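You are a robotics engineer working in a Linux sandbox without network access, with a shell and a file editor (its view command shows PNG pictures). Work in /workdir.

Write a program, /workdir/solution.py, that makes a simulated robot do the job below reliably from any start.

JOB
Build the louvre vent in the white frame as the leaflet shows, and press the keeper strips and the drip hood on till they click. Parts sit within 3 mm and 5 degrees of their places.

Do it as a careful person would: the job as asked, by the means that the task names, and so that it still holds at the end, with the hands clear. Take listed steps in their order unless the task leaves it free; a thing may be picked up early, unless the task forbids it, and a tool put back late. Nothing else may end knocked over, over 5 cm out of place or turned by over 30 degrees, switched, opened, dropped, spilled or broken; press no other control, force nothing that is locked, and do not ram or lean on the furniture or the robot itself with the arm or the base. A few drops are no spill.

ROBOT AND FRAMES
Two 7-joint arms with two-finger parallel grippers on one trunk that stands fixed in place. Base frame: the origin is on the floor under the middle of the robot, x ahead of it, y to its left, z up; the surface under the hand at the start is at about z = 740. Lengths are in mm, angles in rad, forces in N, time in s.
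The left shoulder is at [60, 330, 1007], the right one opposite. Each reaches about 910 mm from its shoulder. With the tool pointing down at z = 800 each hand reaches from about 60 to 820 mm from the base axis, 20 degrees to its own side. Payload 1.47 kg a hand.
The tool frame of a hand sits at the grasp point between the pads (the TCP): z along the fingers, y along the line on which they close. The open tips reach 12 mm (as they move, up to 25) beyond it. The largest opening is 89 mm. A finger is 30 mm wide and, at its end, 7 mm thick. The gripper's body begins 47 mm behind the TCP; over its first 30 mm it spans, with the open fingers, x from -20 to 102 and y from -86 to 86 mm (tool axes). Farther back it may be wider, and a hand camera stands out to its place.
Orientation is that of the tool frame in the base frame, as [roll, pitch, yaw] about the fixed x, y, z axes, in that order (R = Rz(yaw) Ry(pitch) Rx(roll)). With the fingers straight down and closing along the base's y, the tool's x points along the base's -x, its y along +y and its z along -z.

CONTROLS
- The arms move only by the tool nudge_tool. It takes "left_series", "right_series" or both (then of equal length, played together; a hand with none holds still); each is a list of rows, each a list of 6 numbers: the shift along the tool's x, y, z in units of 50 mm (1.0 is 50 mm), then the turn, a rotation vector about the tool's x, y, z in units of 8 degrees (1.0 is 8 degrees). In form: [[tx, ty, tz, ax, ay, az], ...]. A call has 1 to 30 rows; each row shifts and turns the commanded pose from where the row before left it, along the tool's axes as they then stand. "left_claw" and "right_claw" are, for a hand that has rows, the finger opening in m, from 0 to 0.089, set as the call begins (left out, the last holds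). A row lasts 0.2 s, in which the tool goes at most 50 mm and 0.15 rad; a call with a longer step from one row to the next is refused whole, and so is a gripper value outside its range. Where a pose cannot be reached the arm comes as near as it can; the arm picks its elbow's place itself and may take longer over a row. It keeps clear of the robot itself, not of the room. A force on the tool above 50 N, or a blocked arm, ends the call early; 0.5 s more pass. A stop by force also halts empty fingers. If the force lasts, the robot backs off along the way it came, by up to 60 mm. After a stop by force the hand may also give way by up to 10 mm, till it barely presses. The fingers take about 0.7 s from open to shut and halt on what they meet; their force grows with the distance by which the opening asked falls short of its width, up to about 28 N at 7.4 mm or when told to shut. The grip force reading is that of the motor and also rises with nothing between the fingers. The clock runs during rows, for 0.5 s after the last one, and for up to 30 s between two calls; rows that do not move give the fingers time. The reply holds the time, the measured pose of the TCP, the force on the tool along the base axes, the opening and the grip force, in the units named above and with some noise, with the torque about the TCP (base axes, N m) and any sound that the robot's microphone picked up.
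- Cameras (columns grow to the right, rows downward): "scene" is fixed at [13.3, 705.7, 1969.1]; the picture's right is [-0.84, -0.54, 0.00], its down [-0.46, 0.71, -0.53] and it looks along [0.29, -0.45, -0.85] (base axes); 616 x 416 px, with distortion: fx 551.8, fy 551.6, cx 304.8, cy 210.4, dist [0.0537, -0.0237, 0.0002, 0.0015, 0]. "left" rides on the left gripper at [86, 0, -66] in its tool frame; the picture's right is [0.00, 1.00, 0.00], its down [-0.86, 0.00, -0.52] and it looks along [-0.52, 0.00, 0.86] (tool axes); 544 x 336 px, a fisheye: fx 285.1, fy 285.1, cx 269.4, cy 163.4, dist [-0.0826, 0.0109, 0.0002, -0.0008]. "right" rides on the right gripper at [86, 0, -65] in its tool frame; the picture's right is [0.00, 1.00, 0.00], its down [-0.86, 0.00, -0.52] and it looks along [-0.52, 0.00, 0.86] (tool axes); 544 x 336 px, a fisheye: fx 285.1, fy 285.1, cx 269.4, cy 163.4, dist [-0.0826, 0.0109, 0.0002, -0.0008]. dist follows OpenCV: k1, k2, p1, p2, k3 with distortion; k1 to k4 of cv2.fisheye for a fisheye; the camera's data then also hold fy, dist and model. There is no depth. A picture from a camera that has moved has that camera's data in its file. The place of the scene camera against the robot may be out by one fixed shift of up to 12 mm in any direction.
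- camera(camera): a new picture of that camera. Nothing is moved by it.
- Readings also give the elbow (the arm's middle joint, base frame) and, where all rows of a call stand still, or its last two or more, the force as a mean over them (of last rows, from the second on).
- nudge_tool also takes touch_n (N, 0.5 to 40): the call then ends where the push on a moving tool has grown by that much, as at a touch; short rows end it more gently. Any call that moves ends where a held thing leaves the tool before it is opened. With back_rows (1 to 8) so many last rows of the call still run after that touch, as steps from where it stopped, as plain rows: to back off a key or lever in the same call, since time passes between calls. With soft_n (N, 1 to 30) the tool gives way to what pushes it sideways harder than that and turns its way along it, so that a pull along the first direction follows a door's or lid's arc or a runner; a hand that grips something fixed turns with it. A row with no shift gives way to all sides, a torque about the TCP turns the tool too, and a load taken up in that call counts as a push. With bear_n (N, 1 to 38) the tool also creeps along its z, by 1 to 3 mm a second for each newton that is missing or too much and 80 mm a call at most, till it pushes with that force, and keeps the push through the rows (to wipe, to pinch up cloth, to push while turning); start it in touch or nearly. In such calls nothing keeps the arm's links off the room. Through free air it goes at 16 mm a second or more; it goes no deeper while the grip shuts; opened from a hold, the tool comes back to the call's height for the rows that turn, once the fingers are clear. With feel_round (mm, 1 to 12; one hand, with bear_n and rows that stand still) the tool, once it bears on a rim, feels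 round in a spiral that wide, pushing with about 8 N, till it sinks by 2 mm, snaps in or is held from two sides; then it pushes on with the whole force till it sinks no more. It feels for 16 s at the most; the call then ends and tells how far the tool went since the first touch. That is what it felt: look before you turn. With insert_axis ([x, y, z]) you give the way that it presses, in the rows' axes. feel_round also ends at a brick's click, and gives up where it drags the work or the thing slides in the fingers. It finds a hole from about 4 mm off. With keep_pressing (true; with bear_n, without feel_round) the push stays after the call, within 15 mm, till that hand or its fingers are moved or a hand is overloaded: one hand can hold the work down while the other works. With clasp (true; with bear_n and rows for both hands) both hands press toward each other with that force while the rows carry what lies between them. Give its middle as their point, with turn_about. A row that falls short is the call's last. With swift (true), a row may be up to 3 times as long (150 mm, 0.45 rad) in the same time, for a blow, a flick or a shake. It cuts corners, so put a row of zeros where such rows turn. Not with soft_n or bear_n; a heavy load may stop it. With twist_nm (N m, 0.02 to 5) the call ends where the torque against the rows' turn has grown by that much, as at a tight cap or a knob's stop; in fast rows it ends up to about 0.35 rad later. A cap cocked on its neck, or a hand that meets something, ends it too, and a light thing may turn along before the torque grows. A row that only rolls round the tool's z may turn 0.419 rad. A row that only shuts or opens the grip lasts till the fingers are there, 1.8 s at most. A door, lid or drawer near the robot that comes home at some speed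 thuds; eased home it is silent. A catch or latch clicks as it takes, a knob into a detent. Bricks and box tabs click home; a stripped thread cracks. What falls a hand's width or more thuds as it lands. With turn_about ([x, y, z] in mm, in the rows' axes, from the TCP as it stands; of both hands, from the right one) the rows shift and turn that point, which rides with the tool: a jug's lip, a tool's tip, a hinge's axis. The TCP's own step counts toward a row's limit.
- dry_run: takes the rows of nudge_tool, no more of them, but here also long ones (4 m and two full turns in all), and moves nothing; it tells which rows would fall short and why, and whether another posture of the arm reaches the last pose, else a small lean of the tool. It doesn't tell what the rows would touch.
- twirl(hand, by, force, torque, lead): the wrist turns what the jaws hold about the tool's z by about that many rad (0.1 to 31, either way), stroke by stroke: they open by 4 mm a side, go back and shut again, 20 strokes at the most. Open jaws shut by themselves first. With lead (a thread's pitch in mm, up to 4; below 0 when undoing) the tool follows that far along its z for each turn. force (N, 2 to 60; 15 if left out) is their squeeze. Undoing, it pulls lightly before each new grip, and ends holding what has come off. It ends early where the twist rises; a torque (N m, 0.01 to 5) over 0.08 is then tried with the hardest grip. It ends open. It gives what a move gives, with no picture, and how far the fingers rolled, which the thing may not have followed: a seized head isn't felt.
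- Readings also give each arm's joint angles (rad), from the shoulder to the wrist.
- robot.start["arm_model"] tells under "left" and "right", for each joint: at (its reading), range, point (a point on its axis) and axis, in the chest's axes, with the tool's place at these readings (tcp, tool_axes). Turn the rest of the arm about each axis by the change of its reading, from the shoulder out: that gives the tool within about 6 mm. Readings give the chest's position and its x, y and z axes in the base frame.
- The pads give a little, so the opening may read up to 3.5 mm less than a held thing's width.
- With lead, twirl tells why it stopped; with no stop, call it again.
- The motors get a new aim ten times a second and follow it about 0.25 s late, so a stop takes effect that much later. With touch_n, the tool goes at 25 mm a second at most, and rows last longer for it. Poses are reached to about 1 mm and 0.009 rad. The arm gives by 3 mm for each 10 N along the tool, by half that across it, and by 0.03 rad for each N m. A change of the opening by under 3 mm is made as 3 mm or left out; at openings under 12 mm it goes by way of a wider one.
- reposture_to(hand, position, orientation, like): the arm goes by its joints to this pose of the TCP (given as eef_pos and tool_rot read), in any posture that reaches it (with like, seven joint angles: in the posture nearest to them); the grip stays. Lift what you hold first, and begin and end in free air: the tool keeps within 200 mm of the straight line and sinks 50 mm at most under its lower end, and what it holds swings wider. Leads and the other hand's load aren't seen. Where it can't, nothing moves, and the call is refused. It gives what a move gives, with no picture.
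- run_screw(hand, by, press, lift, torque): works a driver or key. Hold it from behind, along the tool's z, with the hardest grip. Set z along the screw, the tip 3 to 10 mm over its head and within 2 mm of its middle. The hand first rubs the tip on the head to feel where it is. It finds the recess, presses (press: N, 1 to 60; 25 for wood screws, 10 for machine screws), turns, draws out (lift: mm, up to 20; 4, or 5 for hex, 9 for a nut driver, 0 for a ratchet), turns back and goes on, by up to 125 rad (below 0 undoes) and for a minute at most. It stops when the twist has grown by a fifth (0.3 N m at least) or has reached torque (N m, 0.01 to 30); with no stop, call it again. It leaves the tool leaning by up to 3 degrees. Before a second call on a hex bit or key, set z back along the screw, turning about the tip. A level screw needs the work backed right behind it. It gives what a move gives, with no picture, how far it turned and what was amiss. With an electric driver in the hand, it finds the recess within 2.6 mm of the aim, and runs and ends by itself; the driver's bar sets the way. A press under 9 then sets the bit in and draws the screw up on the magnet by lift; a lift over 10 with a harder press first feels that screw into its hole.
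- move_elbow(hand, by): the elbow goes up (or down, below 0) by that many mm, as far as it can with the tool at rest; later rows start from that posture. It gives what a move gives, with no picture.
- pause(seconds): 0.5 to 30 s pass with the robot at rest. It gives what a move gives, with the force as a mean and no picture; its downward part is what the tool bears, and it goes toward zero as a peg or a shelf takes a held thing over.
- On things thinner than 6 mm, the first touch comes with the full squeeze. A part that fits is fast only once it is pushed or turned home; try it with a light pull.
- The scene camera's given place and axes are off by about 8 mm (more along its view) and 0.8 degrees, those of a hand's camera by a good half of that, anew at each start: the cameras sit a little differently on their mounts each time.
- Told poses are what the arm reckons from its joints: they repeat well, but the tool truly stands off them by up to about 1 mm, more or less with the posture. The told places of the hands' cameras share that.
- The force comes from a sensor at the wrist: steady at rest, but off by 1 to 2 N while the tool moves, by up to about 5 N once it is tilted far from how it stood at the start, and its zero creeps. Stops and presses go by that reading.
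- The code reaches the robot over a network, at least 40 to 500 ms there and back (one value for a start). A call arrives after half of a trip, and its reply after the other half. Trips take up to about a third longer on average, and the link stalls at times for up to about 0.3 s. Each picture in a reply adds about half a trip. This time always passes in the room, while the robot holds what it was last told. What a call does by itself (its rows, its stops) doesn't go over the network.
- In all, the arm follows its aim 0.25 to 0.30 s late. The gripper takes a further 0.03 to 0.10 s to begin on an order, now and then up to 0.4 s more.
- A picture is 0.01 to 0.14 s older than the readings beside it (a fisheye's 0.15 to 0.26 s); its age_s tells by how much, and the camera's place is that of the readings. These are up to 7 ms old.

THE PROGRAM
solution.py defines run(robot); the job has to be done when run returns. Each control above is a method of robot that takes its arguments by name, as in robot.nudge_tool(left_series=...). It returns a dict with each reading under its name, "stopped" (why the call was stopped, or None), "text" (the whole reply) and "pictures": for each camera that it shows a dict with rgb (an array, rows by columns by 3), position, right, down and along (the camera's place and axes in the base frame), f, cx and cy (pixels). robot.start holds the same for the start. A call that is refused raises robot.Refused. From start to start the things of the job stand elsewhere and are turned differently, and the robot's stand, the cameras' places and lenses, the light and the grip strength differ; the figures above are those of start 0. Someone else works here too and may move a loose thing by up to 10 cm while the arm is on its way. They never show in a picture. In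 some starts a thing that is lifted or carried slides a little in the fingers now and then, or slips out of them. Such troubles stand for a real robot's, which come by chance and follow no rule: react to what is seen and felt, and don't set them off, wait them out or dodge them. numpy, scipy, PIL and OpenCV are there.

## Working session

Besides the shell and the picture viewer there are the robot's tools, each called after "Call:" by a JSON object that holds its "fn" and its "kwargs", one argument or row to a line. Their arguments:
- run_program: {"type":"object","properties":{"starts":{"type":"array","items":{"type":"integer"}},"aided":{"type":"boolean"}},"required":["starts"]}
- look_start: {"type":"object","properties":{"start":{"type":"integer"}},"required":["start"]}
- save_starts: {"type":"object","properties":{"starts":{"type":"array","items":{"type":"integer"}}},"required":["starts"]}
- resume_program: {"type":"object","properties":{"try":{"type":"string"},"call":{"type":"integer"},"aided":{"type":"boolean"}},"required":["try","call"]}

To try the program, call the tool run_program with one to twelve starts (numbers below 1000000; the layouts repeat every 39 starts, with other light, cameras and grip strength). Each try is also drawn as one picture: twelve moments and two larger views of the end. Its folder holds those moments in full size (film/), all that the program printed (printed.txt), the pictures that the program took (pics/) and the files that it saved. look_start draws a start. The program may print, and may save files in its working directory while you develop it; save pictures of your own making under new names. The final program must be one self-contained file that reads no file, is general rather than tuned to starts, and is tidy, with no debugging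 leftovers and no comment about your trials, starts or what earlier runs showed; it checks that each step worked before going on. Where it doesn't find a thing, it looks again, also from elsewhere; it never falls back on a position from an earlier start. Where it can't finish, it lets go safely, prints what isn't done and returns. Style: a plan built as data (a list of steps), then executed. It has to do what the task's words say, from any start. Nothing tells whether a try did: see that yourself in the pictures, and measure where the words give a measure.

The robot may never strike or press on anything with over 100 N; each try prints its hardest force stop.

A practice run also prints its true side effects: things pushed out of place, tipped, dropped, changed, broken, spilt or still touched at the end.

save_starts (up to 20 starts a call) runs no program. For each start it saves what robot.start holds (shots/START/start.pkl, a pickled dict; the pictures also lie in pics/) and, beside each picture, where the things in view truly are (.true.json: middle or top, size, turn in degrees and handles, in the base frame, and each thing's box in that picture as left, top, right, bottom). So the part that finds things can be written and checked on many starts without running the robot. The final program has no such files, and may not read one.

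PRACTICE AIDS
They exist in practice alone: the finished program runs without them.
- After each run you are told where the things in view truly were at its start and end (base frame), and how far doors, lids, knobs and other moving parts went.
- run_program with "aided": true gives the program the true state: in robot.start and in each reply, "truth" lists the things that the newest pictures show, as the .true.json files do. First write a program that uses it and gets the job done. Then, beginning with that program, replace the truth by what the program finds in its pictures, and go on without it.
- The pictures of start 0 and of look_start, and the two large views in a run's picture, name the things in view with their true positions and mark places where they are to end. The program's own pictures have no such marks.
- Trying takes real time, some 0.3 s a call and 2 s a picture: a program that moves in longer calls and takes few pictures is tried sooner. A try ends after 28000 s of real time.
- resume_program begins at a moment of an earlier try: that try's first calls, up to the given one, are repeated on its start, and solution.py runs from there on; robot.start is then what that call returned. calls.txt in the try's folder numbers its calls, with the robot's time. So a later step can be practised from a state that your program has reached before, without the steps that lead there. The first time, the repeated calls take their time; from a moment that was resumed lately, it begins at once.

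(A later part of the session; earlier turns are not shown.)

```bash
cd /workdir; f(){ grep -v "other posture" runs/$1/log.txt | awk -v a=$2 -v b=$3 '$1>=a && $1<=b' | grep -v " at \[\|bear\|route" | sed -E 's/ +/ /g' | cut -c1-200; echo; }; f 054_start21 760 940; f 054_start30 165 300
```

```text
770 search drip hood 5 0.2s 0.47(456.5 -101.3 739.7|0.1)
770 hunt 4s [104, 83, 82, 77, 77, 55]
785 search drip hood 5 0.4s 0.48(456.1 -101.3 739.7|-0.4) 0.00(321.6 61.1 739.7|90.9)
785 hunt 6s [135, 129, 114, 101, 101, 100]
800 search drip hood 5 0.3s 0.52(456.2 -101.2 739.7|0.1)
800 hunt 4s [122, 120, 91, 88, 87, 81]
800 find_again True drip hood [ 456. -102. 744.1] tilt 140 pitch 0 astray True merit 2.00 true [457.0, -101.0, 746.0] tilt 129
800 plan (455.9 -106.8 749.6|-0.5) None
800 TROUBLE in approach no drip hood is to be found within reach
800 == press the drip hood onto the far wall t 1459.2
815 search drip hood 5 0.4s 0.48(456.6 -101.4 739.7|-179.7) 0.14(452.4 -109.3 739.7|172.6)
815 hunt 5s [117, 117, 96, 80, 68, 55]
830 search drip hood 5 0.5s 0.56(456.0 -100.3 739.7|-179.9) 0.13(268.7 -171.8 739.7|89.9)
830 hunt 6s [155, 152, 152, 142, 137, 100]
830 find_again True drip hood [ 455.9 -101.5 744.1] tilt 140 pitch -0 astray True merit 2.00 true [457.0, -101.0, 746.0] tilt 129
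830 plan (455.9 -106.3 749.6|-0.0) None
830 TROUBLE in approach no drip hood is to be found within reach
830 == press the drip hood onto the far wall t 1534.3
845 search drip hood 5 0.5s 0.52(456.4 -100.7 739.7|179.8) 0.13(455.2 -110.2 739.7|173.2)
845 hunt 6s [158, 111, 110, 80, 62, 55]
845 find_again True drip hood [ 455.9 -100.9 744.1] tilt 140 pitch 0 astray True merit 2.00 true [457.0, -101.0, 746.0] tilt 129
845 plan (455.9 -96.1 749.6|-179.5) None
845 TROUBLE in approach no drip hood is to be found within reach
845 == press the drip hood onto the far wall t 1584.9
860 search drip hood 5 0.3s 0.47(458.9 -101.0 739.7|0.0)
860 hunt 4s [65, 64, 63, 55]
875 search drip hood 5 0.4s 0.45(456.3 -101.2 739.7|-0.3)
875 hunt 4s [82]
890 search drip hood 5 0.3s 0.48(456.6 -101.2 739.7|-0.3)
890 hunt 5s [130, 102, 99, 99, 71]
890 find_again True drip hood [ 456.5 -101.4 744.1] tilt 140 pitch 0 astray True merit 2.00 true [457.0, -101.0, 746.0] tilt 129
890 plan (456.5 -106.2 749.6|-0.4) None
890 TROUBLE in approach no drip hood is to be found within reach
890 == press the drip hood onto the far wall t 1688.7
905 search drip hood 5 0.3s 0.48(456.6 -101.4 739.7|-179.6)
905 hunt 5s [185, 119, 119, 99, 70, 65]
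905 find_again True drip hood [ 454.7 -101. 744.1] tilt 140 pitch 0 astray True merit 2.00 true [457.0, -101.0, 746.0] tilt 129
905 plan (454.7 -96.2 749.6|-179.6) None
905 TROUBLE in approach no drip hood is to be found within reach
905 == press the drip hood onto the far wall t 1738.0
920 search drip hood 5 0.3s 0.44(456.8 -101.2 739.7|0.2)
920 hunt 4s []
937 search drip hood 5 0.6s 0.48(456.9 -101.7 739.7|-0.2) 0.11(248.4 -210.3 739.7|-90.2)
937 hunt 5s [203, 94, 94, 82, 70, 62]
937 find_again True drip hood [ 457.1 -101.6 744.1] tilt 140 pitch 0 astray True merit 2.00 true [457.0, -101.0, 746.0] tilt 129
937 plan (457.1 -96.8 749.6|179.8) None
937 TROUBLE in approach no drip hood is to be found within reach
938 end: cpu 381 wall 1317

167 lead_in -> None [0.22 0.52 1. ] F [2.4 1.1 1.1]
175 stroke 0 N short 0.4 [ 2. 0. 46.9]
175 == stand a comb along the right wall t 332.1
192 search comb 5 1.4s 0.15(485.1 -185.6 739.9|89.4) 0.15(794.9 -151.4 739.9|89.8)
192 hunt 9s [683, 683, 592, 589, 585, 481]
192 find_again True comb [ 777.3 -162.7 745.9] tilt 90 pitch -0 astray True merit 2.00 true [777.0, -163.0, 746.0] tilt 90
192 plan (753.9 -162.6 745.9|89.7) None
192 TROUBLE in approach no comb is to be found within reach
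192 == stand a comb along the right wall t 352.2
207 search comb 5 1.2s 0.10(769.9 -164.2 743.9|90.9)
207 hunt 10s [699, 696, 598, 329, 322, 269]
207 find_again True comb [ 777.3 -162.5 745.9] tilt 90 pitch -0 astray True merit 2.00 true [777.0, -163.0, 746.0] tilt 90
207 plan (753.8 -162.4 745.9|89.7) None
207 TROUBLE in approach no comb is to be found within reach
207 == stand a comb along the right wall t 393.9
222 search comb 5 1.1s 0.16(484.3 -198.5 739.9|-90.5) 0.11(767.9 -164.1 743.9|93.0)
222 hunt 10s [666, 666, 577, 337, 294, 293]
222 find_again True comb [ 777.1 -162.7 745.9] tilt 90 pitch -0 astray True merit 2.00 true [777.0, -163.0, 746.0] tilt 90
222 plan (753.7 -162.6 745.9|89.8) None
222 TROUBLE in approach no comb is to be found within reach
222 == stand a comb along the right wall t 436.4
237 search comb 5 0.9s 0.16(484.4 -177.5 739.9|-90.4) 0.11(765.5 -162.8 739.9|90.2)
237 hunt 8s [673, 673, 594, 578, 577, 464]
237 find_again True comb [ 777.4 -162.6 745.9] tilt 90 pitch -0 astray True merit 2.00 true [777.0, -163.0, 746.0] tilt 90
237 plan (753.9 -162.5 745.9|89.8) None
237 TROUBLE in approach no comb is to be found within reach
237 == stand a comb along the right wall t 475.6
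252 search comb 5 1.0s 0.11(765.6 -161.9 739.9|90.0)
252 hunt 9s [728, 726, 599, 598, 598, 342]
252 find_again True comb [ 777.3 -162.7 745.9] tilt 90 pitch 0 astray True merit 2.00 true [777.0, -163.0, 746.0] tilt 90
252 plan (753.9 -162.6 745.9|89.8) None
252 TROUBLE in approach no comb is to be found within reach
252 == stand a comb along the right wall t 515.8
267 search comb 5 0.9s 0.10(765.7 -162.4 743.9|91.1)
267 hunt 9s [687, 687, 591, 328, 325, 269]
267 find_again True comb [ 777.2 -162.6 745.9] tilt 90 pitch -0 astray True merit 2.00 true [777.0, -163.0, 746.0] tilt 90
267 plan (753.8 -162.5 745.9|89.8) None
267 TROUBLE in approach no comb is to be found within reach
267 == stand a comb along the right wall t 554.9
282 search comb 5 0.8s 0.09(765.7 -169.9 743.9|-90.7)
282 hunt 9s [683, 683, 574, 572, 569, 559]
282 find_again True comb [ 777.2 -162.6 745.9] tilt 90 pitch -0 astray True merit 2.00 true [777.0, -163.0, 746.0] tilt 90
282 plan (753.8 -162.5 745.9|89.8) None
282 TROUBLE in approach no comb is to be found within reach
282 == stand a comb along the right wall t 593.8
297 search comb 5 0.6s 0.16(484.8 -188.9 739.9|89.5)
297 hunt 10s [702, 702, 605, 604, 599, 594]
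297 find_again True comb [ 777.3 -162.7 745.9] tilt 90 pitch -0 astray True merit 2.00 true [777.0, -163.0, 746.0] tilt 90
297 plan (753.9 -162.6 745.9|89.8) None
297 TROUBLE in approach no comb is to be found within reach
298 end: cpu 208 wall 758
```

```bash
cd /workdir; for d in runs/054_start*; do echo "== $d  drops $(grep -c DROP $d/log.txt)"; grep -E "TROUBLE|STOP|thud|find_again False|None$" $d/log.txt | grep -v "dropped\|lead_in" | sed -E 's/ +/ /g' | cut -c1-130 | head -12; done
```

```text
== runs/054_start0  drops 5
278 TROUBLE in sight_load the slat is not as expected in the fingers
490 TROUBLE in close_on the left hand does not get hold of the slat
== runs/054_start15  drops 5
795 STOP stopped in row 4 (right hand): the held thing left the tool; the commanded pose is now the measured one
795 TROUBLE in pick_up the right hand was stopped: stopped in row 4 (right hand): the held thing left the tool; the commanded pose
== runs/054_start18  drops 5
506 STOP stopped in row 3 (left hand): the held thing left the tool; the commanded pose is now the measured one
506 TROUBLE in pick_up the left hand was stopped: stopped in row 3 (left hand): the held thing left the tool; the commanded pose i
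684 STOP stopped in row 3 (left hand): the held thing left the tool; the commanded pose is now the measured one
684 TROUBLE in pick_up the left hand was stopped: stopped in row 3 (left hand): the held thing left the tool; the commanded pose i
810 find_again False drip hood [ 387.4 -250. 747.1] tilt 0 pitch 0 astray True merit 2.00 true [772.0, -291.0, 747.0] tilt 0
937 TROUBLE in hand_over the part has slipped in the fingers
== runs/054_start2  drops 5
474 STOP stopped in row 3 (left hand): the held thing left the tool; the commanded pose is now the measured one
474 TROUBLE in pick_up the left hand was stopped: stopped in row 3 (left hand): the held thing left the tool; the commanded pose i
== runs/054_start21  drops 6
300 STOP stopped in row 4 (right hand): the held thing left the tool; the commanded pose is now the measured one
300 TROUBLE in pick_up the right hand was stopped: stopped in row 4 (right hand): the held thing left the tool; the commanded pose
755 plan (456.8 -107.4 751.7|0.4) None
755 TROUBLE in approach no drip hood is to be found within reach
800 plan (455.9 -106.8 749.6|-0.5) None
800 TROUBLE in approach no drip hood is to be found within reach
830 plan (455.9 -106.3 749.6|-0.0) None
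830 TROUBLE in approach no drip hood is to be found within reach
845 plan (455.9 -96.1 749.6|-179.5) None
845 TROUBLE in approach no drip hood is to be found within reach
890 plan (456.5 -106.2 749.6|-0.4) None
890 TROUBLE in approach no drip hood is to be found within reach
== runs/054_start30  drops 1
144 plan (753.7 -162.5 745.9|89.7) None
192 plan (753.9 -162.6 745.9|89.7) None
192 TROUBLE in approach no comb is to be found within reach
207 plan (753.8 -162.4 745.9|89.7) None
207 TROUBLE in approach no comb is to be found within reach
222 plan (753.7 -162.6 745.9|89.8) None
222 TROUBLE in approach no comb is to be found within reach
237 plan (753.9 -162.5 745.9|89.8) None
237 TROUBLE in approach no comb is to be found within reach
252 plan (753.9 -162.6 745.9|89.8) None
252 TROUBLE in approach no comb is to be found within reach
267 plan (753.8 -162.5 745.9|89.8) None
== runs/054_start38  drops 5
457 TROUBLE in sight_load the slat is not as expected in the fingers
459 STOP stopped (left hand): the held thing left the tool; the commanded pose is now the measured one
459 TROUBLE in swing_to the left hand was stopped: stopped (left hand): the held thing left the tool; the commanded pose is now th
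654 heard: thud F [-0.5 0.2 0.2]
== runs/054_start4  drops 5
294 STOP stopped in row 4 (left hand): the held thing left the tool; the commanded pose is now the measured one
294 TROUBLE in pick_up the left hand was stopped: stopped in row 4 (left hand): the held thing left the tool; the commanded pose i
321 STOP stopped in row 4 (left hand): the held thing left the tool; the commanded pose is now the measured one
321 TROUBLE in pick_up the left hand was stopped: stopped in row 4 (left hand): the held thing left the tool; the commanded pose i
426 STOP stopped in row 4 (left hand): the held thing left the tool; the commanded pose is now the measured one
426 TROUBLE in pick_up the left hand was stopped: stopped in row 4 (left hand): the held thing left the tool; the commanded pose i
595 STOP stopped in row 3 (left hand): the held thing left the tool; the commanded pose is now the measured one
595 TROUBLE in pick_up the left hand was stopped: stopped in row 3 (left hand): the held thing left the tool; the commanded pose i
622 STOP stopped in row 1 (left hand): the held thing left the tool; the commanded pose is now the measured one
622 TROUBLE in pick_up the left hand was stopped: stopped in row 1 (left hand): the held thing left the tool; the commanded pose i
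== runs/054_start6  drops 6
== runs/054_start9  drops 6
478 TROUBLE in swing_to the right hand finds no free way
478 TROUBLE in swing_to the right hand finds no free way
```

```bash
cd /workdir && ls && wc -l src/*.py && cat mk.sh && ./mk.sh && wc -l solution.py && tail -30 solution.py
```

```text
__pycache__
dev
lg.sh
mk.sh
pics
runs
shots
solution.py
src
src_ok1
src_ok2
src_ok3
src_ok4
src_ok5
src_ok6
src_ok7
src_ok8
src_ok9
start0
tmp
wip
  219 src/a_geometry.py
  220 src/b_vision.py
  159 src/c_find.py
  159 src/c_find2.py
  221 src/d_robot.py
  127 src/e_plan.py
  247 src/f_bench.py
  546 src/g_job.py
 1898 total
#!/bin/bash
cd /workdir; cat src/*.py > solution.py; for f in "$@"; do cat dev/$f.py >> solution.py; done; python3 -m py_compile solution.py && wc -l solution.py
1898 solution.py
1898 solution.py
                if hand.holds_something:
                    return self.put_back()
            with contextlib.suppress(Trouble):
                if hand.holds_something:
                    self.descend(hand, shift(z=-self.height(hand.gap, hand.load, hand.aim)) @ hand.aim)
            self.leave(part, hand.pose @ hand.load.pose, astray=True)
            self.release(hand, grasp)

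    def carry_out(self, step):
        for attempts_left in reversed(range(8)):
            try:
                return self.attempt(step)
            except Trouble:
                self.let_go()
                if not attempts_left:
                    raise


def run(robot):
    builder, steps = Builder(robot), list(PLAN)
    try:
        builder.survey()
        while steps:
            builder.carry_out(steps[0])
            steps.pop(0)
        print('The louvre vent is built.')
    except (Trouble, robot.Refused) as trouble:
        print(f'Stopped: {trouble}. Not done: ' + '; '.join(step.task for step in steps))
    with contextlib.suppress(Trouble, robot.Refused):
        builder.park()
```

Call:
{"fn": "run_program", "kwargs": {
  "starts": [240,241,242,243,244,245,246,247,248,249,250,251]
}}

```text
start 240: the program ran to its end; ended at 1083 s after 605 calls; force stops 0; side effects: none; picture: runs/055_start240/film.png
truly, at the start (base frame, mm): insect screen middle [439.0, -287.0, 748.0], turned 32.0 degrees; black slat comb middle [526.0, -51.0, 763.0], turned 93.0 degrees; black slat comb middle [481.0, -128.0, 767.0], turned -90.0 degrees; louvre slat middle [381.0, 355.0, 764.0], turned -90.0 degrees; louvre slat middle [411.0, 355.0, 764.0], turned -90.0 degrees; louvre slat middle [441.0, 355.0, 764.0], turned -90.0 degrees; louvre slat middle [471.0, 355.0, 764.0], turned -90.0 degrees; louvre slat middle [501.0, 355.0, 764.0], turned -90.0 degrees; louvre slat middle [531.0, 355.0, 764.0], turned -90.0 degrees; louvre slat middle [561.0, 355.0, 764.0], turned -90.0 degrees; white keeper strip middle [614.0, 413.0, 746.0], turned 4.0 degrees; white keeper strip middle [767.0, 414.0, 746.0], turned -165.0 degrees; drip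 hood middle [714.0, -279.0, 747.0], turned 141.0 degrees; label middle [529.0, 615.0, 815.0], turned -90.0 degrees; label feeder middle [567.0, 615.0, 777.0], turned -90.0 degrees; leaflet middle [841.0, 23.0, 873.0], turned -104.0 degrees
truly, at the end (base frame, mm): insect screen middle [516.0, 85.0, 761.0], turned -90.0 degrees; black slat comb middle [516.0, -4.0, 776.0], turned -90.0 degrees; black slat comb middle [516.0, 173.0, 776.0], turned -90.0 degrees; louvre slat middle [438.0, 85.0, 779.0], turned -90.0 degrees; louvre slat middle [573.0, 85.0, 779.0], turned -90.0 degrees; louvre slat middle [600.0, 85.0, 779.0], turned -90.0 degrees; louvre slat middle [546.0, 85.0, 779.0], turned 90.0 degrees; louvre slat middle [465.0, 85.0, 779.0], turned -90.0 degrees; louvre slat middle [492.0, 84.0, 779.0], turned 90.0 degrees; louvre slat middle [519.0, 84.0, 779.0], turned 90.0 degrees; white keeper strip middle [516.0, -4.0, 803.0], turned -90.0 degrees; white keeper strip middle [516.0, 173.0, 803.0], turned -90.0 degrees; drip hood middle [632.0, 85.0, 796.0], turned -90.0 degrees; label middle [529.0, 615.0, 815.0], turned -90.0 degrees; label feeder middle [567.0, 615.0, 777.0], turned -90.0 degrees; mailer right inner wall middle [471.0, 747.0, 741.0], turned to 0.0 degrees (shut 90.0, open 0.0)
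truly, parts that move: mailer right inner wall turns from 90 (shut) to 0 (open) degrees: 0 at the start, 0 to 0 on the way, 0 at the end; mailer right back ear turns from 90 (shut) to 0 (open) degrees: 0 at the start, 0 to 0 on the way, 0 at the end; mailer right front ear turns from 90 (shut) to 0 (open) degrees: -0 at the start, -0 to -0 on the way, -0 at the end
The louvre vent is built.

start 241: the program ran to its end; ended at 1070 s after 546 calls; force stops 0; side effects: none; picture: runs/055_start241/film.png
truly, at the start (base frame, mm): insect screen middle [677.0, -447.0, 748.0], turned 13.0 degrees; black slat comb middle [581.0, -176.0, 767.0], turned -90.0 degrees; black slat comb middle [581.0, -228.0, 767.0], turned -90.0 degrees; louvre slat middle [481.0, 255.0, 764.0], turned -90.0 degrees; louvre slat middle [511.0, 255.0, 764.0], turned -90.0 degrees; louvre slat middle [541.0, 255.0, 764.0], turned -90.0 degrees; louvre slat middle [571.0, 255.0, 764.0], turned -90.0 degrees; louvre slat middle [601.0, 255.0, 764.0], turned -90.0 degrees; louvre slat middle [631.0, 255.0, 764.0], turned -90.0 degrees; louvre slat middle [661.0, 255.0, 764.0], turned -90.0 degrees; white keeper strip middle [716.0, 249.0, 746.0], turned -5.0 degrees; white keeper strip middle [869.0, 326.0, 746.0], turned 118.0 degrees; drip hood middle [867.0, -238.0, 747.0], turned 179.0 degrees
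truly, at the end (base frame, mm): insect screen middle [616.0, -15.0, 761.0], turned 90.0 degrees; black slat comb middle [615.0, -104.0, 776.0], turned -90.0 degrees; black slat comb middle [617.0, 73.0, 776.0], turned -90.0 degrees; louvre slat middle [673.0, -15.0, 779.0], turned 90.0 degrees; louvre slat middle [646.0, -15.0, 779.0], turned 90.0 degrees; louvre slat middle [700.0, -16.0, 779.0], turned -90.0 degrees; louvre slat middle [619.0, -15.0, 779.0], turned 90.0 degrees; louvre slat middle [538.0, -14.0, 779.0], turned 90.0 degrees; louvre slat middle [592.0, -14.0, 779.0], turned -90.0 degrees; louvre slat middle [565.0, -15.0, 779.0], turned -90.0 degrees; white keeper strip middle [615.0, -104.0, 803.0], turned 90.0 degrees; white keeper strip middle [617.0, 73.0, 803.0], turned 90.0 degrees; drip hood middle [732.0, -15.0, 796.0], turned -90.0 degrees; mailer right front ear middle [487.0, 720.0, 741.0], turned to -0.0 degrees (shut 90.0, open 0.0); label middle [629.0, 515.0, 815.0], turned -90.0 degrees; mailer right inner wall middle [571.0, 647.0, 741.0], turned to 0.0 degrees (shut 90.0, open 0.0)
truly, parts that move: mailer right front ear turns from 90 (shut) to 0 (open) degrees: -0 at the start, -0 to -0 on the way, -0 at the end; mailer right inner wall turns from 90 (shut) to 0 (open) degrees: 0 at the start, 0 to 0 on the way, 0 at the end; mailer right wall top turns from 90 (shut) to 0 (open) degrees: 0 at the start, 0 to 0 on the way, 0 at the end
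The louvre vent is built.

start 242: the program ran to its end; ended at 1078 s after 551 calls; force stops 0; side effects: none; picture: runs/055_start242/film.png
truly, at the start (base frame, mm): insect screen middle [518.0, -367.0, 748.0], turned 85.0 degrees; black slat comb middle [481.0, -176.0, 767.0], turned -90.0 degrees; black slat comb middle [481.0, -228.0, 767.0], turned -90.0 degrees; louvre slat middle [381.0, 255.0, 764.0], turned -90.0 degrees; louvre slat middle [411.0, 255.0, 764.0], turned -90.0 degrees; louvre slat middle [441.0, 255.0, 764.0], turned -90.0 degrees; louvre slat middle [471.0, 255.0, 764.0], turned -90.0 degrees; louvre slat middle [501.0, 255.0, 764.0], turned -90.0 degrees; louvre slat middle [531.0, 255.0, 764.0], turned -90.0 degrees; louvre slat middle [561.0, 255.0, 764.0], turned -90.0 degrees; white keeper strip middle [619.0, 256.0, 746.0], turned 3.0 degrees; white keeper strip middle [690.0, 304.0, 746.0], turned -7.0 degrees; drip hood middle [781.0, -325.0, 747.0], turned -2.0 degrees; label middle [529.0, 515.0, 815.0], turned -90.0 degrees
truly, at the end (base frame, mm): insect screen middle [516.0, -15.0, 761.0], turned -90.0 degrees; black slat comb middle [516.0, 73.0, 776.0], turned -90.0 degrees; black slat comb middle [516.0, -103.0, 776.0], turned -90.0 degrees; louvre slat middle [492.0, -16.0, 779.0], turned 90.0 degrees; louvre slat middle [546.0, -15.0, 779.0], turned -90.0 degrees; louvre slat middle [600.0, -16.0, 779.0], turned 90.0 degrees; louvre slat middle [573.0, -16.0, 779.0], turned 90.0 degrees; louvre slat middle [465.0, -16.0, 779.0], turned 90.0 degrees; louvre slat middle [519.0, -16.0, 779.0], turned -90.0 degrees; louvre slat middle [438.0, -14.0, 779.0], turned -90.0 degrees; white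 keeper strip middle [515.0, 73.0, 803.0], turned -90.0 degrees; white keeper strip middle [516.0, -103.0, 803.0], turned 90.0 degrees; drip hood middle [632.0, -15.0, 796.0], turned -90.0 degrees; label middle [529.0, 515.0, 815.0], turned -90.0 degrees; mailer right front ear middle [386.0, 720.0, 741.0], turned to -0.0 degrees (shut 90.0, open 0.0); mailer right inner wall middle [471.0, 647.0, 741.0], turned to 0.0 degrees (shut 90.0, open 0.0)
truly, parts that move: mailer right front ear turns from 90 (shut) to 0 (open) degrees: -0 at the start, -0 to -0 on the way, -0 at the end; mailer right inner wall turns from 90 (shut) to 0 (open) degrees: 0 at the start, 0 to 0 on the way, 0 at the end
The louvre vent is built.

start 243: the program ran to its end; ended at 1469 s after 649 calls; force stops 0; side effects: none; picture: runs/055_start243/film.png
truly, at the start (base frame, mm): insect screen middle [487.0, -405.0, 748.0], turned -148.0 degrees; black slat comb middle [706.0, 92.0, 763.0], turned -177.0 degrees; black slat comb middle [481.0, -228.0, 767.0], turned -90.0 degrees; louvre slat middle [381.0, 255.0, 764.0], turned -90.0 degrees; louvre slat middle [411.0, 255.0, 764.0], turned -90.0 degrees; louvre slat middle [441.0, 255.0, 764.0], turned -90.0 degrees; louvre slat middle [471.0, 255.0, 764.0], turned -90.0 degrees; louvre slat middle [501.0, 255.0, 764.0], turned -90.0 degrees; louvre slat middle [531.0, 255.0, 764.0], turned -90.0 degrees; louvre slat middle [561.0, 255.0, 764.0], turned -90.0 degrees; white keeper strip middle [610.0, 272.0, 746.0], turned -6.0 degrees; white keeper strip middle [666.0, 329.0, 746.0], turned -179.0 degrees; drip hood middle [804.0, -321.0, 747.0], turned -141.0 degrees
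truly, at the end (base frame, mm): insect screen middle [516.0, -15.0, 761.0], turned 90.0 degrees; black slat comb middle [516.0, 73.0, 776.0], turned -90.0 degrees; black slat comb middle [516.0, -104.0, 776.0], turned -90.0 degrees; louvre slat middle [600.0, -16.0, 779.0], turned 90.0 degrees; louvre slat middle [573.0, -15.0, 779.0], turned -90.0 degrees; louvre slat middle [546.0, -15.0, 779.0], turned 90.0 degrees; louvre slat middle [519.0, -15.0, 779.0], turned 90.0 degrees; louvre slat middle [492.0, -14.0, 779.0], turned 90.0 degrees; louvre slat middle [465.0, -15.0, 779.0], turned -90.0 degrees; louvre slat middle [438.0, -16.0, 779.0], turned -90.0 degrees; white keeper strip middle [516.0, -104.0, 803.0], turned -90.0 degrees; white keeper strip middle [516.0, 73.0, 803.0], turned 90.0 degrees; drip hood middle [632.0, -15.0, 796.0], turned -90.0 degrees; label middle [529.0, 515.0, 815.0], turned -90.0 degrees; mailer right front ear middle [387.0, 720.0, 741.0], turned to -0.0 degrees (shut 90.0, open 0.0); mailer right inner wall middle [471.0, 647.0, 741.0], turned to 0.0 degrees (shut 90.0, open 0.0)
truly, parts that move: mailer right front ear turns from 90 (shut) to 0 (open) degrees: -0 at the start, -0 to -0 on the way, -0 at the end; mailer right inner wall turns from 90 (shut) to 0 (open) degrees: 0 at the start, 0 to 0 on the way, 0 at the end; mailer right wall top turns from 90 (shut) to 0 (open) degrees: 0 at the start, 0 to 0 on the way, 0 at the end
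The louvre vent is built.

start 244: the program ran to its end; ended at 967 s after 547 calls; force stops 0; side effects: none; picture: runs/055_start244/film.png
truly, at the start (base frame, mm): insect screen middle [485.0, -402.0, 748.0], turned 115.0 degrees; black slat comb middle [481.0, -176.0, 767.0], turned -90.0 degrees; black slat comb middle [481.0, -228.0, 767.0], turned -90.0 degrees; louvre slat middle [381.0, 255.0, 764.0], turned -90.0 degrees; louvre slat middle [411.0, 255.0, 764.0], turned -90.0 degrees; louvre slat middle [441.0, 255.0, 764.0], turned -90.0 degrees; louvre slat middle [471.0, 255.0, 764.0], turned -90.0 degrees; louvre slat middle [501.0, 255.0, 764.0], turned -90.0 degrees; louvre slat middle [531.0, 255.0, 764.0], turned -90.0 degrees; louvre slat middle [561.0, 255.0, 764.0], turned -90.0 degrees; white keeper strip middle [612.0, 237.0, 746.0], turned -9.0 degrees; white keeper strip middle [678.0, 258.0, 746.0], turned -4.0 degrees; drip hood middle [669.0, -282.0, 747.0], turned -74.0 degrees
truly, at the end (base frame, mm): insect screen middle [516.0, -16.0, 761.0], turned -90.0 degrees; black slat comb middle [516.0, 73.0, 776.0], turned -90.0 degrees; black slat comb middle [516.0, -104.0, 776.0], turned -90.0 degrees; louvre slat middle [600.0, -15.0, 779.0], turned 90.0 degrees; louvre slat middle [519.0, -16.0, 779.0], turned -90.0 degrees; louvre slat middle [546.0, -15.0, 779.0], turned -90.0 degrees; louvre slat middle [573.0, -15.0, 779.0], turned -90.0 degrees; louvre slat middle [492.0, -16.0, 779.0], turned 90.0 degrees; louvre slat middle [465.0, -16.0, 779.0], turned -90.0 degrees; louvre slat middle [438.0, -15.0, 779.0], turned -90.0 degrees; white keeper strip middle [516.0, -104.0, 803.0], turned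 90.0 degrees; white keeper strip middle [516.0, 73.0, 803.0], turned 90.0 degrees; drip hood middle [632.0, -15.0, 796.0], turned -90.0 degrees; label middle [529.0, 515.0, 815.0], turned -90.0 degrees; mailer right front ear middle [387.0, 720.0, 741.0], turned to -0.0 degrees (shut 90.0, open 0.0); mailer right inner wall middle [471.0, 647.0, 741.0], turned to 0.0 degrees (shut 90.0, open 0.0)
truly, parts that move: mailer right front ear turns from 90 (shut) to 0 (open) degrees: -0 at the start, -0 to -0 on the way, -0 at the end; mailer right inner wall turns from 90 (shut) to 0 (open) degrees: 0 at the start, 0 to 0 on the way, 0 at the end; mailer right wall top turns from 90 (shut) to 0 (open) degrees: 0 at the start, 0 to 0 on the way, 0 at the end
The louvre vent is built.

start 245: the program ran to its end; ended at 911 s after 509 calls; force stops 0; side effects: none; picture: runs/055_start245/film.png
truly, at the start (base frame, mm): insect screen middle [381.0, -296.0, 748.0], turned -10.0 degrees; black slat comb middle [636.0, -21.0, 763.0], turned -172.0 degrees; black slat comb middle [431.0, -128.0, 767.0], turned -90.0 degrees; louvre slat middle [331.0, 355.0, 764.0], turned -90.0 degrees; louvre slat middle [361.0, 355.0, 764.0], turned -90.0 degrees; louvre slat middle [391.0, 355.0, 764.0], turned -90.0 degrees; louvre slat middle [421.0, 355.0, 764.0], turned -90.0 degrees; louvre slat middle [451.0, 355.0, 764.0], turned -90.0 degrees; louvre slat middle [481.0, 355.0, 764.0], turned -90.0 degrees; louvre slat middle [511.0, 355.0, 764.0], turned -90.0 degrees; white keeper strip middle [634.0, 455.0, 746.0], turned -104.0 degrees; white keeper strip middle [648.0, 234.0, 746.0], turned 2.0 degrees; drip hood middle [677.0, -277.0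, 747.0], turned -152.0 degrees; label middle [479.0, 615.0, 815.0], turned -90.0 degrees; label feeder middle [517.0, 615.0, 777.0], turned -90.0 degrees
truly, at the end (base frame, mm): insect screen middle [467.0, 86.0, 761.0], turned -90.0 degrees; black slat comb middle [467.0, 173.0, 776.0], turned -90.0 degrees; black slat comb middle [467.0, -4.0, 776.0], turned -90.0 degrees; louvre slat middle [389.0, 84.0, 779.0], turned 90.0 degrees; louvre slat middle [470.0, 85.0, 779.0], turned -90.0 degrees; louvre slat middle [551.0, 84.0, 779.0], turned -90.0 degrees; louvre slat middle [524.0, 85.0, 779.0], turned -90.0 degrees; louvre slat middle [497.0, 85.0, 779.0], turned -90.0 degrees; louvre slat middle [443.0, 84.0, 779.0], turned -90.0 degrees; louvre slat middle [416.0, 84.0, 779.0], turned 90.0 degrees; white keeper strip middle [467.0, -4.0, 803.0], turned 90.0 degrees; white keeper strip middle [467.0, 173.0, 803.0], turned -90.0 degrees; drip hood middle [582.0, 85.0, 796.0], turned -90.0 degrees; label middle [479.0, 615.0, 815.0], turned -90.0 degrees; label feeder middle [517.0, 615.0, 777.0], turned -90.0 degrees; mailer right inner wall middle [421.0, 747.0, 741.0], turned to 0.0 degrees (shut 90.0, open 0.0)
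truly, parts that move: mailer right inner wall turns from 90 (shut) to 0 (open) degrees: 0 at the start, 0 to 0 on the way, 0 at the end; mailer right front ear turns from 90 (shut) to 0 (open) degrees: -0 at the start, -0 to -0 on the way, -0 at the end
The louvre vent is built.

start 246: the program ran to its end; ended at 1011 s after 512 calls; force stops 0; side effects: none; picture: runs/055_start246/film.png
truly, at the start (base frame, mm): insect screen middle [533.0, -399.0, 748.0], turned 10.0 degrees; black slat comb middle [531.0, -126.0, 767.0], turned -90.0 degrees; black slat comb middle [531.0, -178.0, 767.0], turned -90.0 degrees; louvre slat middle [431.0, 305.0, 764.0], turned -90.0 degrees; louvre slat middle [461.0, 305.0, 764.0], turned -90.0 degrees; louvre slat middle [491.0, 305.0, 764.0], turned -90.0 degrees; louvre slat middle [521.0, 305.0, 764.0], turned -90.0 degrees; louvre slat middle [551.0, 305.0, 764.0], turned -90.0 degrees; louvre slat middle [581.0, 305.0, 764.0], turned -90.0 degrees; louvre slat middle [611.0, 305.0, 764.0], turned -90.0 degrees; white keeper strip middle [666.0, 327.0, 746.0], turned 3.0 degrees; white keeper strip middle [792.0, 422.0, 746.0], turned 176.0 degrees; drip hood middle [746.0, -201.0, 747.0], turned -84.0 degrees
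truly, at the end (base frame, mm): insect screen middle [566.0, 35.0, 761.0], turned 90.0 degrees; black slat comb middle [567.0, 123.0, 776.0], turned -90.0 degrees; black slat comb middle [567.0, -54.0, 776.0], turned -90.0 degrees; louvre slat middle [516.0, 36.0, 779.0], turned 90.0 degrees; louvre slat middle [543.0, 35.0, 779.0], turned -90.0 degrees; louvre slat middle [597.0, 34.0, 779.0], turned 90.0 degrees; louvre slat middle [651.0, 35.0, 779.0], turned -90.0 degrees; louvre slat middle [624.0, 35.0, 779.0], turned 90.0 degrees; louvre slat middle [570.0, 35.0, 779.0], turned 90.0 degrees; louvre slat middle [489.0, 34.0, 779.0], turned 90.0 degrees; white keeper strip middle [567.0, -54.0, 803.0], turned -90.0 degrees; white keeper strip middle [567.0, 123.0, 803.0], turned 90.0 degrees; drip hood middle [682.0, 35.0, 796.0], turned -90.0 degrees; label middle [579.0, 565.0, 815.0], turned -90.0 degrees; mailer right front ear middle [437.0, 770.0, 741.0], turned to -0.0 degrees (shut 90.0, open 0.0); mailer right inner wall middle [521.0, 697.0, 741.0], turned to 0.0 degrees (shut 90.0, open 0.0)
truly, parts that move: mailer right front ear turns from 90 (shut) to 0 (open) degrees: -0 at the start, -0 to -0 on the way, -0 at the end; mailer right inner wall turns from 90 (shut) to 0 (open) degrees: 0 at the start, 0 to 0 on the way, 0 at the end; mailer right wall top turns from 90 (shut) to 0 (open) degrees: 0 at the start, 0 to 0 on the way, 0 at the end
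The louvre vent is built.

start 247: the program ran to its end; ended at 879 s after 493 calls; force stops 0; side effects: none; picture: runs/055_start247/film.png
truly, at the start (base frame, mm): insect screen middle [484.0, -484.0, 748.0], turned -32.0 degrees; black slat comb middle [481.0, -226.0, 767.0], turned -90.0 degrees; black slat comb middle [481.0, -278.0, 767.0], turned -90.0 degrees; louvre slat middle [381.0, 205.0, 764.0], turned -90.0 degrees; louvre slat middle [411.0, 205.0, 764.0], turned -90.0 degrees; louvre slat middle [441.0, 205.0, 764.0], turned -90.0 degrees; louvre slat middle [471.0, 205.0, 764.0], turned -90.0 degrees; louvre slat middle [501.0, 205.0, 764.0], turned -90.0 degrees; louvre slat middle [531.0, 205.0, 764.0], turned -90.0 degrees; louvre slat middle [561.0, 205.0, 764.0], turned -90.0 degrees; white keeper strip middle [611.0, 207.0, 746.0], turned 9.0 degrees; white keeper strip middle [682.0, 141.0, 746.0], turned 10.0 degrees; drip hood middle [757.0, -356.0, 747.0], turned 115.0 degrees
truly, at the end (base frame, mm): insect screen middle [517.0, -65.0, 761.0], turned 90.0 degrees; black slat comb middle [517.0, 23.0, 776.0], turned -90.0 degrees; black slat comb middle [517.0, -154.0, 776.0], turned -90.0 degrees; louvre slat middle [466.0, -65.0, 779.0], turned -90.0 degrees; louvre slat middle [574.0, -66.0, 779.0], turned 90.0 degrees; louvre slat middle [547.0, -66.0, 779.0], turned 90.0 degrees; louvre slat middle [601.0, -66.0, 779.0], turned -90.0 degrees; louvre slat middle [520.0, -66.0, 779.0], turned 90.0 degrees; louvre slat middle [493.0, -65.0, 779.0], turned 90.0 degrees; louvre slat middle [439.0, -65.0, 779.0], turned -90.0 degrees; white keeper strip middle [517.0, 23.0, 803.0], turned -90.0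 degrees; white keeper strip middle [517.0, -154.0, 803.0], turned 90.0 degrees; drip hood middle [632.0, -65.0, 796.0], turned -90.0 degrees; label middle [529.0, 465.0, 815.0], turned -90.0 degrees; mailer right front ear middle [387.0, 670.0, 741.0], turned to -0.0 degrees (shut 90.0, open 0.0); mailer right inner wall middle [471.0, 597.0, 741.0], turned to 0.0 degrees (shut 90.0, open 0.0)
truly, parts that move: mailer right front ear turns from 90 (shut) to 0 (open) degrees: -0 at the start, -0 to -0 on the way, -0 at the end; mailer right inner wall turns from 90 (shut) to 0 (open) degrees: 0 at the start, 0 to 0 on the way, 0 at the end; mailer right wall top turns from 90 (shut) to 0 (open) degrees: 0 at the start, 0 to 0 on the way, 0 at the end; mailer front wall turns from 90 (shut) to 0 (open) degrees: 0 at the start, 0 to 0 on the way, 0 at the end
The louvre vent is built.

start 248: the program ran to its end; ended at 989 s after 511 calls; force stops 0; side effects: none; picture: runs/055_start248/film.png
truly, at the start (base frame, mm): insect screen middle [618.0, -253.0, 748.0], turned 98.0 degrees; black slat comb middle [431.0, -26.0, 767.0], turned -90.0 degrees; black slat comb middle [431.0, -78.0, 767.0], turned -90.0 degrees; louvre slat middle [331.0, 405.0, 764.0], turned -90.0 degrees; louvre slat middle [361.0, 405.0, 764.0], turned -90.0 degrees; louvre slat middle [391.0, 405.0, 764.0], turned -90.0 degrees; louvre slat middle [421.0, 405.0, 764.0], turned -90.0 degrees; louvre slat middle [451.0, 405.0, 764.0], turned -90.0 degrees; louvre slat middle [481.0, 405.0, 764.0], turned -90.0 degrees; louvre slat middle [511.0, 405.0, 764.0], turned -90.0 degrees; white keeper strip middle [565.0, 411.0, 746.0], turned 0.0 degrees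; white keeper strip middle [635.0, 439.0, 746.0], turned -5.0 degrees; drip hood middle [632.0, -27.0, 747.0], turned -114.0 degrees; label middle [479.0, 665.0, 815.0], turned -90.0 degrees; label feeder middle [517.0, 665.0, 777.0], turned -90.0 degrees; leaflet middle [798.0, 161.0, 873.0], turned -88.0 degrees
truly, at the end (base frame, mm): insect screen middle [467.0, 136.0, 761.0], turned -90.0 degrees; black slat comb middle [467.0, 46.0, 776.0], turned -90.0 degrees; black slat comb middle [467.0, 224.0, 776.0], turned -90.0 degrees; louvre slat middle [416.0, 136.0, 779.0], turned -90.0 degrees; louvre slat middle [551.0, 136.0, 779.0], turned 90.0 degrees; louvre slat middle [470.0, 136.0, 779.0], turned 90.0 degrees; louvre slat middle [443.0, 134.0, 779.0], turned 90.0 degrees; louvre slat middle [497.0, 136.0, 779.0], turned -90.0 degrees; louvre slat middle [524.0, 136.0, 779.0], turned -90.0 degrees; louvre slat middle [389.0, 136.0, 779.0], turned -90.0 degrees; white keeper strip middle [467.0, 46.0, 803.0], turned 90.0 degrees; white keeper strip middle [467.0, 224.0, 803.0], turned 90.0 degrees; drip hood middle [582.0, 135.0, 796.0], turned -90.0 degrees; label middle [479.0, 665.0, 815.0], turned -90.0 degrees; label feeder middle [517.0, 665.0, 777.0], turned -90.0 degrees; mailer right inner wall middle [421.0, 797.0, 741.0], turned to 0.0 degrees (shut 90.0, open 0.0)
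truly, parts that move: mailer right inner wall turns from 90 (shut) to 0 (open) degrees: 0 at the start, 0 to 0 on the way, 0 at the end
The louvre vent is built.

start 249: the program ran to its end; ended at 1037 s after 586 calls; force stops 0; side effects: none; picture: runs/055_start249/film.png
truly, at the start (base frame, mm): insect screen middle [484.0, -300.0, 748.0], turned 55.0 degrees; black slat comb middle [481.0, -76.0, 767.0], turned -90.0 degrees; black slat comb middle [714.0, -83.0, 763.0], turned -92.0 degrees; louvre slat middle [381.0, 355.0, 764.0], turned -90.0 degrees; louvre slat middle [411.0, 355.0, 764.0], turned -90.0 degrees; louvre slat middle [441.0, 355.0, 764.0], turned -90.0 degrees; louvre slat middle [471.0, 355.0, 764.0], turned -90.0 degrees; louvre slat middle [501.0, 355.0, 764.0], turned -90.0 degrees; louvre slat middle [531.0, 355.0, 764.0], turned -90.0 degrees; louvre slat middle [561.0, 355.0, 764.0], turned -90.0 degrees; white keeper strip middle [643.0, 384.0, 746.0], turned 12.0 degrees; white keeper strip middle [710.0, 178.0, 746.0], turned 176.0 degrees; drip hood middle [864.0, -186.0, 747.0], turned 159.0 degrees
truly, at the end (base frame, mm): insect screen middle [517.0, 86.0, 761.0], turned 90.0 degrees; black slat comb middle [516.0, -4.0, 776.0], turned -90.0 degrees; black slat comb middle [516.0, 173.0, 776.0], turned -90.0 degrees; louvre slat middle [465.0, 85.0, 779.0], turned 90.0 degrees; louvre slat middle [573.0, 85.0, 779.0], turned -90.0 degrees; louvre slat middle [600.0, 85.0, 779.0], turned -90.0 degrees; louvre slat middle [546.0, 84.0, 779.0], turned 90.0 degrees; louvre slat middle [519.0, 85.0, 779.0], turned 90.0 degrees; louvre slat middle [492.0, 85.0, 779.0], turned 90.0 degrees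; louvre slat middle [438.0, 85.0, 779.0], turned 90.0 degrees; white keeper strip middle [516.0, -4.0, 803.0], turned 90.0 degrees; white keeper strip middle [516.0, 173.0, 803.0], turned -90.0 degrees; drip hood middle [632.0, 85.0, 796.0], turned -90.0 degrees; label middle [529.0, 615.0, 815.0], turned -90.0 degrees; label feeder middle [567.0, 615.0, 777.0], turned -90.0 degrees; mailer right inner wall middle [471.0, 747.0, 741.0], turned to 0.0 degrees (shut 90.0, open 0.0)
truly, parts that move: mailer right inner wall turns from 90 (shut) to 0 (open) degrees: 0 at the start, 0 to 0 on the way, 0 at the end
The louvre vent is built.

start 250: the program ran to its end; ended at 1072 s after 564 calls; force stops 0; side effects: none; picture: runs/055_start250/film.png
truly, at the start (base frame, mm): insect screen middle [561.0, -251.0, 748.0], turned -97.0 degrees; black slat comb middle [581.0, -76.0, 767.0], turned -90.0 degrees; black slat comb middle [581.0, -128.0, 767.0], turned -90.0 degrees; louvre slat middle [481.0, 355.0, 764.0], turned -90.0 degrees; louvre slat middle [511.0, 355.0, 764.0], turned -90.0 degrees; louvre slat middle [541.0, 355.0, 764.0], turned -90.0 degrees; louvre slat middle [571.0, 355.0, 764.0], turned -90.0 degrees; louvre slat middle [601.0, 355.0, 764.0], turned -90.0 degrees; louvre slat middle [631.0, 355.0, 764.0], turned -90.0 degrees; louvre slat middle [661.0, 355.0, 764.0], turned -90.0 degrees; white keeper strip middle [722.0, 398.0, 746.0], turned -3.0 degrees; white keeper strip middle [849.0, 430.0, 746.0], turned -48.0 degrees; drip hood middle [772.0, -155.0, 747.0], turned -143.0 degrees; label middle [629.0, 615.0, 815.0], turned -90.0 degrees; label feeder middle [667.0, 615.0, 777.0], turned -90.0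 degrees
truly, at the end (base frame, mm): insect screen middle [616.0, 85.0, 761.0], turned 90.0 degrees; black slat comb middle [617.0, -4.0, 776.0], turned -90.0 degrees; black slat comb middle [617.0, 173.0, 776.0], turned -90.0 degrees; louvre slat middle [647.0, 85.0, 779.0], turned 90.0 degrees; louvre slat middle [674.0, 85.0, 779.0], turned 90.0 degrees; louvre slat middle [701.0, 84.0, 779.0], turned -90.0 degrees; louvre slat middle [620.0, 85.0, 779.0], turned -90.0 degrees; louvre slat middle [566.0, 84.0, 779.0], turned -90.0 degrees; louvre slat middle [593.0, 84.0, 779.0], turned -90.0 degrees; louvre slat middle [539.0, 86.0, 779.0], turned 90.0 degrees; white keeper strip middle [617.0, -4.0, 803.0], turned 90.0 degrees; white keeper strip middle [617.0, 173.0, 803.0], turned -90.0 degrees; drip hood middle [732.0, 85.0, 796.0], turned -90.0 degrees; label middle [629.0, 615.0, 815.0], turned -90.0 degrees
truly, parts that move: mailer right inner wall turns from 90 (shut) to 0 (open) degrees: 0 at the start, 0 to 0 on the way, 0 at the end
The louvre vent is built.

start 251: the program ran to its end; ended at 1173 s after 544 calls; force stops 0; side effects: none; picture: runs/055_start251/film.png
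truly, at the start (base frame, mm): insect screen middle [471.0, -361.0, 748.0], turned -12.0 degrees; black slat comb middle [531.0, -126.0, 767.0], turned -90.0 degrees; black slat comb middle [620.0, -258.0, 763.0], turned 165.0 degrees; louvre slat middle [431.0, 305.0, 764.0], turned -90.0 degrees; louvre slat middle [461.0, 305.0, 764.0], turned -90.0 degrees; louvre slat middle [491.0, 305.0, 764.0], turned -90.0 degrees; louvre slat middle [521.0, 305.0, 764.0], turned -90.0 degrees; louvre slat middle [551.0, 305.0, 764.0], turned -90.0 degrees; louvre slat middle [581.0, 305.0, 764.0], turned -90.0 degrees; louvre slat middle [611.0, 305.0, 764.0], turned -90.0 degrees; white keeper strip middle [680.0, 299.0, 746.0], turned -15.0 degrees; white keeper strip middle [716.0, 27.0, 746.0], turned 177.0 degrees; drip hood middle [738.0, -255.0, 747.0], turned 100.0 degrees
truly, at the end (base frame, mm): insect screen middle [567.0, 36.0, 761.0], turned 90.0 degrees; black slat comb middle [567.0, -54.0, 776.0], turned -90.0 degrees; black slat comb middle [567.0, 123.0, 776.0], turned -90.0 degrees; louvre slat middle [543.0, 35.0, 779.0], turned 90.0 degrees; louvre slat middle [624.0, 35.0, 779.0], turned -90.0 degrees; louvre slat middle [651.0, 34.0, 779.0], turned -90.0 degrees; louvre slat middle [570.0, 34.0, 779.0], turned 90.0 degrees; louvre slat middle [516.0, 35.0, 779.0], turned 90.0 degrees; louvre slat middle [597.0, 34.0, 779.0], turned 90.0 degrees; louvre slat middle [489.0, 35.0, 779.0], turned 90.0 degrees; white keeper strip middle [567.0, 123.0, 803.0], turned -90.0 degrees; white keeper strip middle [567.0, -54.0, 803.0], turned -90.0 degrees; drip hood middle [682.0, 35.0, 796.0], turned -90.0 degrees; label middle [579.0, 565.0, 815.0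], turned -90.0 degrees; mailer right front ear middle [437.0, 770.0, 741.0], turned to -0.0 degrees (shut 90.0, open 0.0); mailer right inner wall middle [521.0, 697.0, 741.0], turned to 0.0 degrees (shut 90.0, open 0.0)
truly, parts that move: mailer right front ear turns from 90 (shut) to 0 (open) degrees: -0 at the start, -0 to -0 on the way, -0 at the end; mailer right inner wall turns from 90 (shut) to 0 (open) degrees: 0 at the start, 0 to 0 on the way, 0 at the end
The louvre vent is built.
```

```bash
cd /workdir && cat src/*.py | diff - solution.py && echo same && ls runs | tail -14 && ls runs/055_start243 && for d in runs/055_*; do echo "$d: $(cat $d/printed.txt | tr '\n' ' ')"; done; head -20 runs/055_start243/calls.txt
```

```text
same
054_start6
054_start9
055_start240
055_start241
055_start242
055_start243
055_start244
055_start245
055_start246
055_start247
055_start248
055_start249
055_start250
055_start251
calls.txt
film
film.png
pics
printed.txt
solution.py
runs/055_start240: The louvre vent is built. 
runs/055_start241: The louvre vent is built. 
runs/055_start242: The louvre vent is built. 
runs/055_start243: The louvre vent is built. 
runs/055_start244: The louvre vent is built. 
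runs/055_start245: The louvre vent is built. 
runs/055_start246: The louvre vent is built. 
runs/055_start247: The louvre vent is built. 
runs/055_start248: The louvre vent is built. 
runs/055_start249: The louvre vent is built. 
runs/055_start250: The louvre vent is built. 
runs/055_start251: The louvre vent is built. 
1 5.7 s reposture_to
2 8.2 s reposture_to
3 9.6 s pause
4 10.0 s camera
5 12.8 s reposture_to
6 14.2 s pause
7 14.7 s camera
8 17.8 s reposture_to
9 19.2 s pause
10 19.6 s camera
11 21.8 s reposture_to
12 23.3 s pause
13 23.6 s camera
14 29.9 s reposture_to
15 32.2 s reposture_to
16 33.8 s pause
17 34.1 s camera
18 38.0 s reposture_to
19 39.5 s pause
20 39.9 s camera
```

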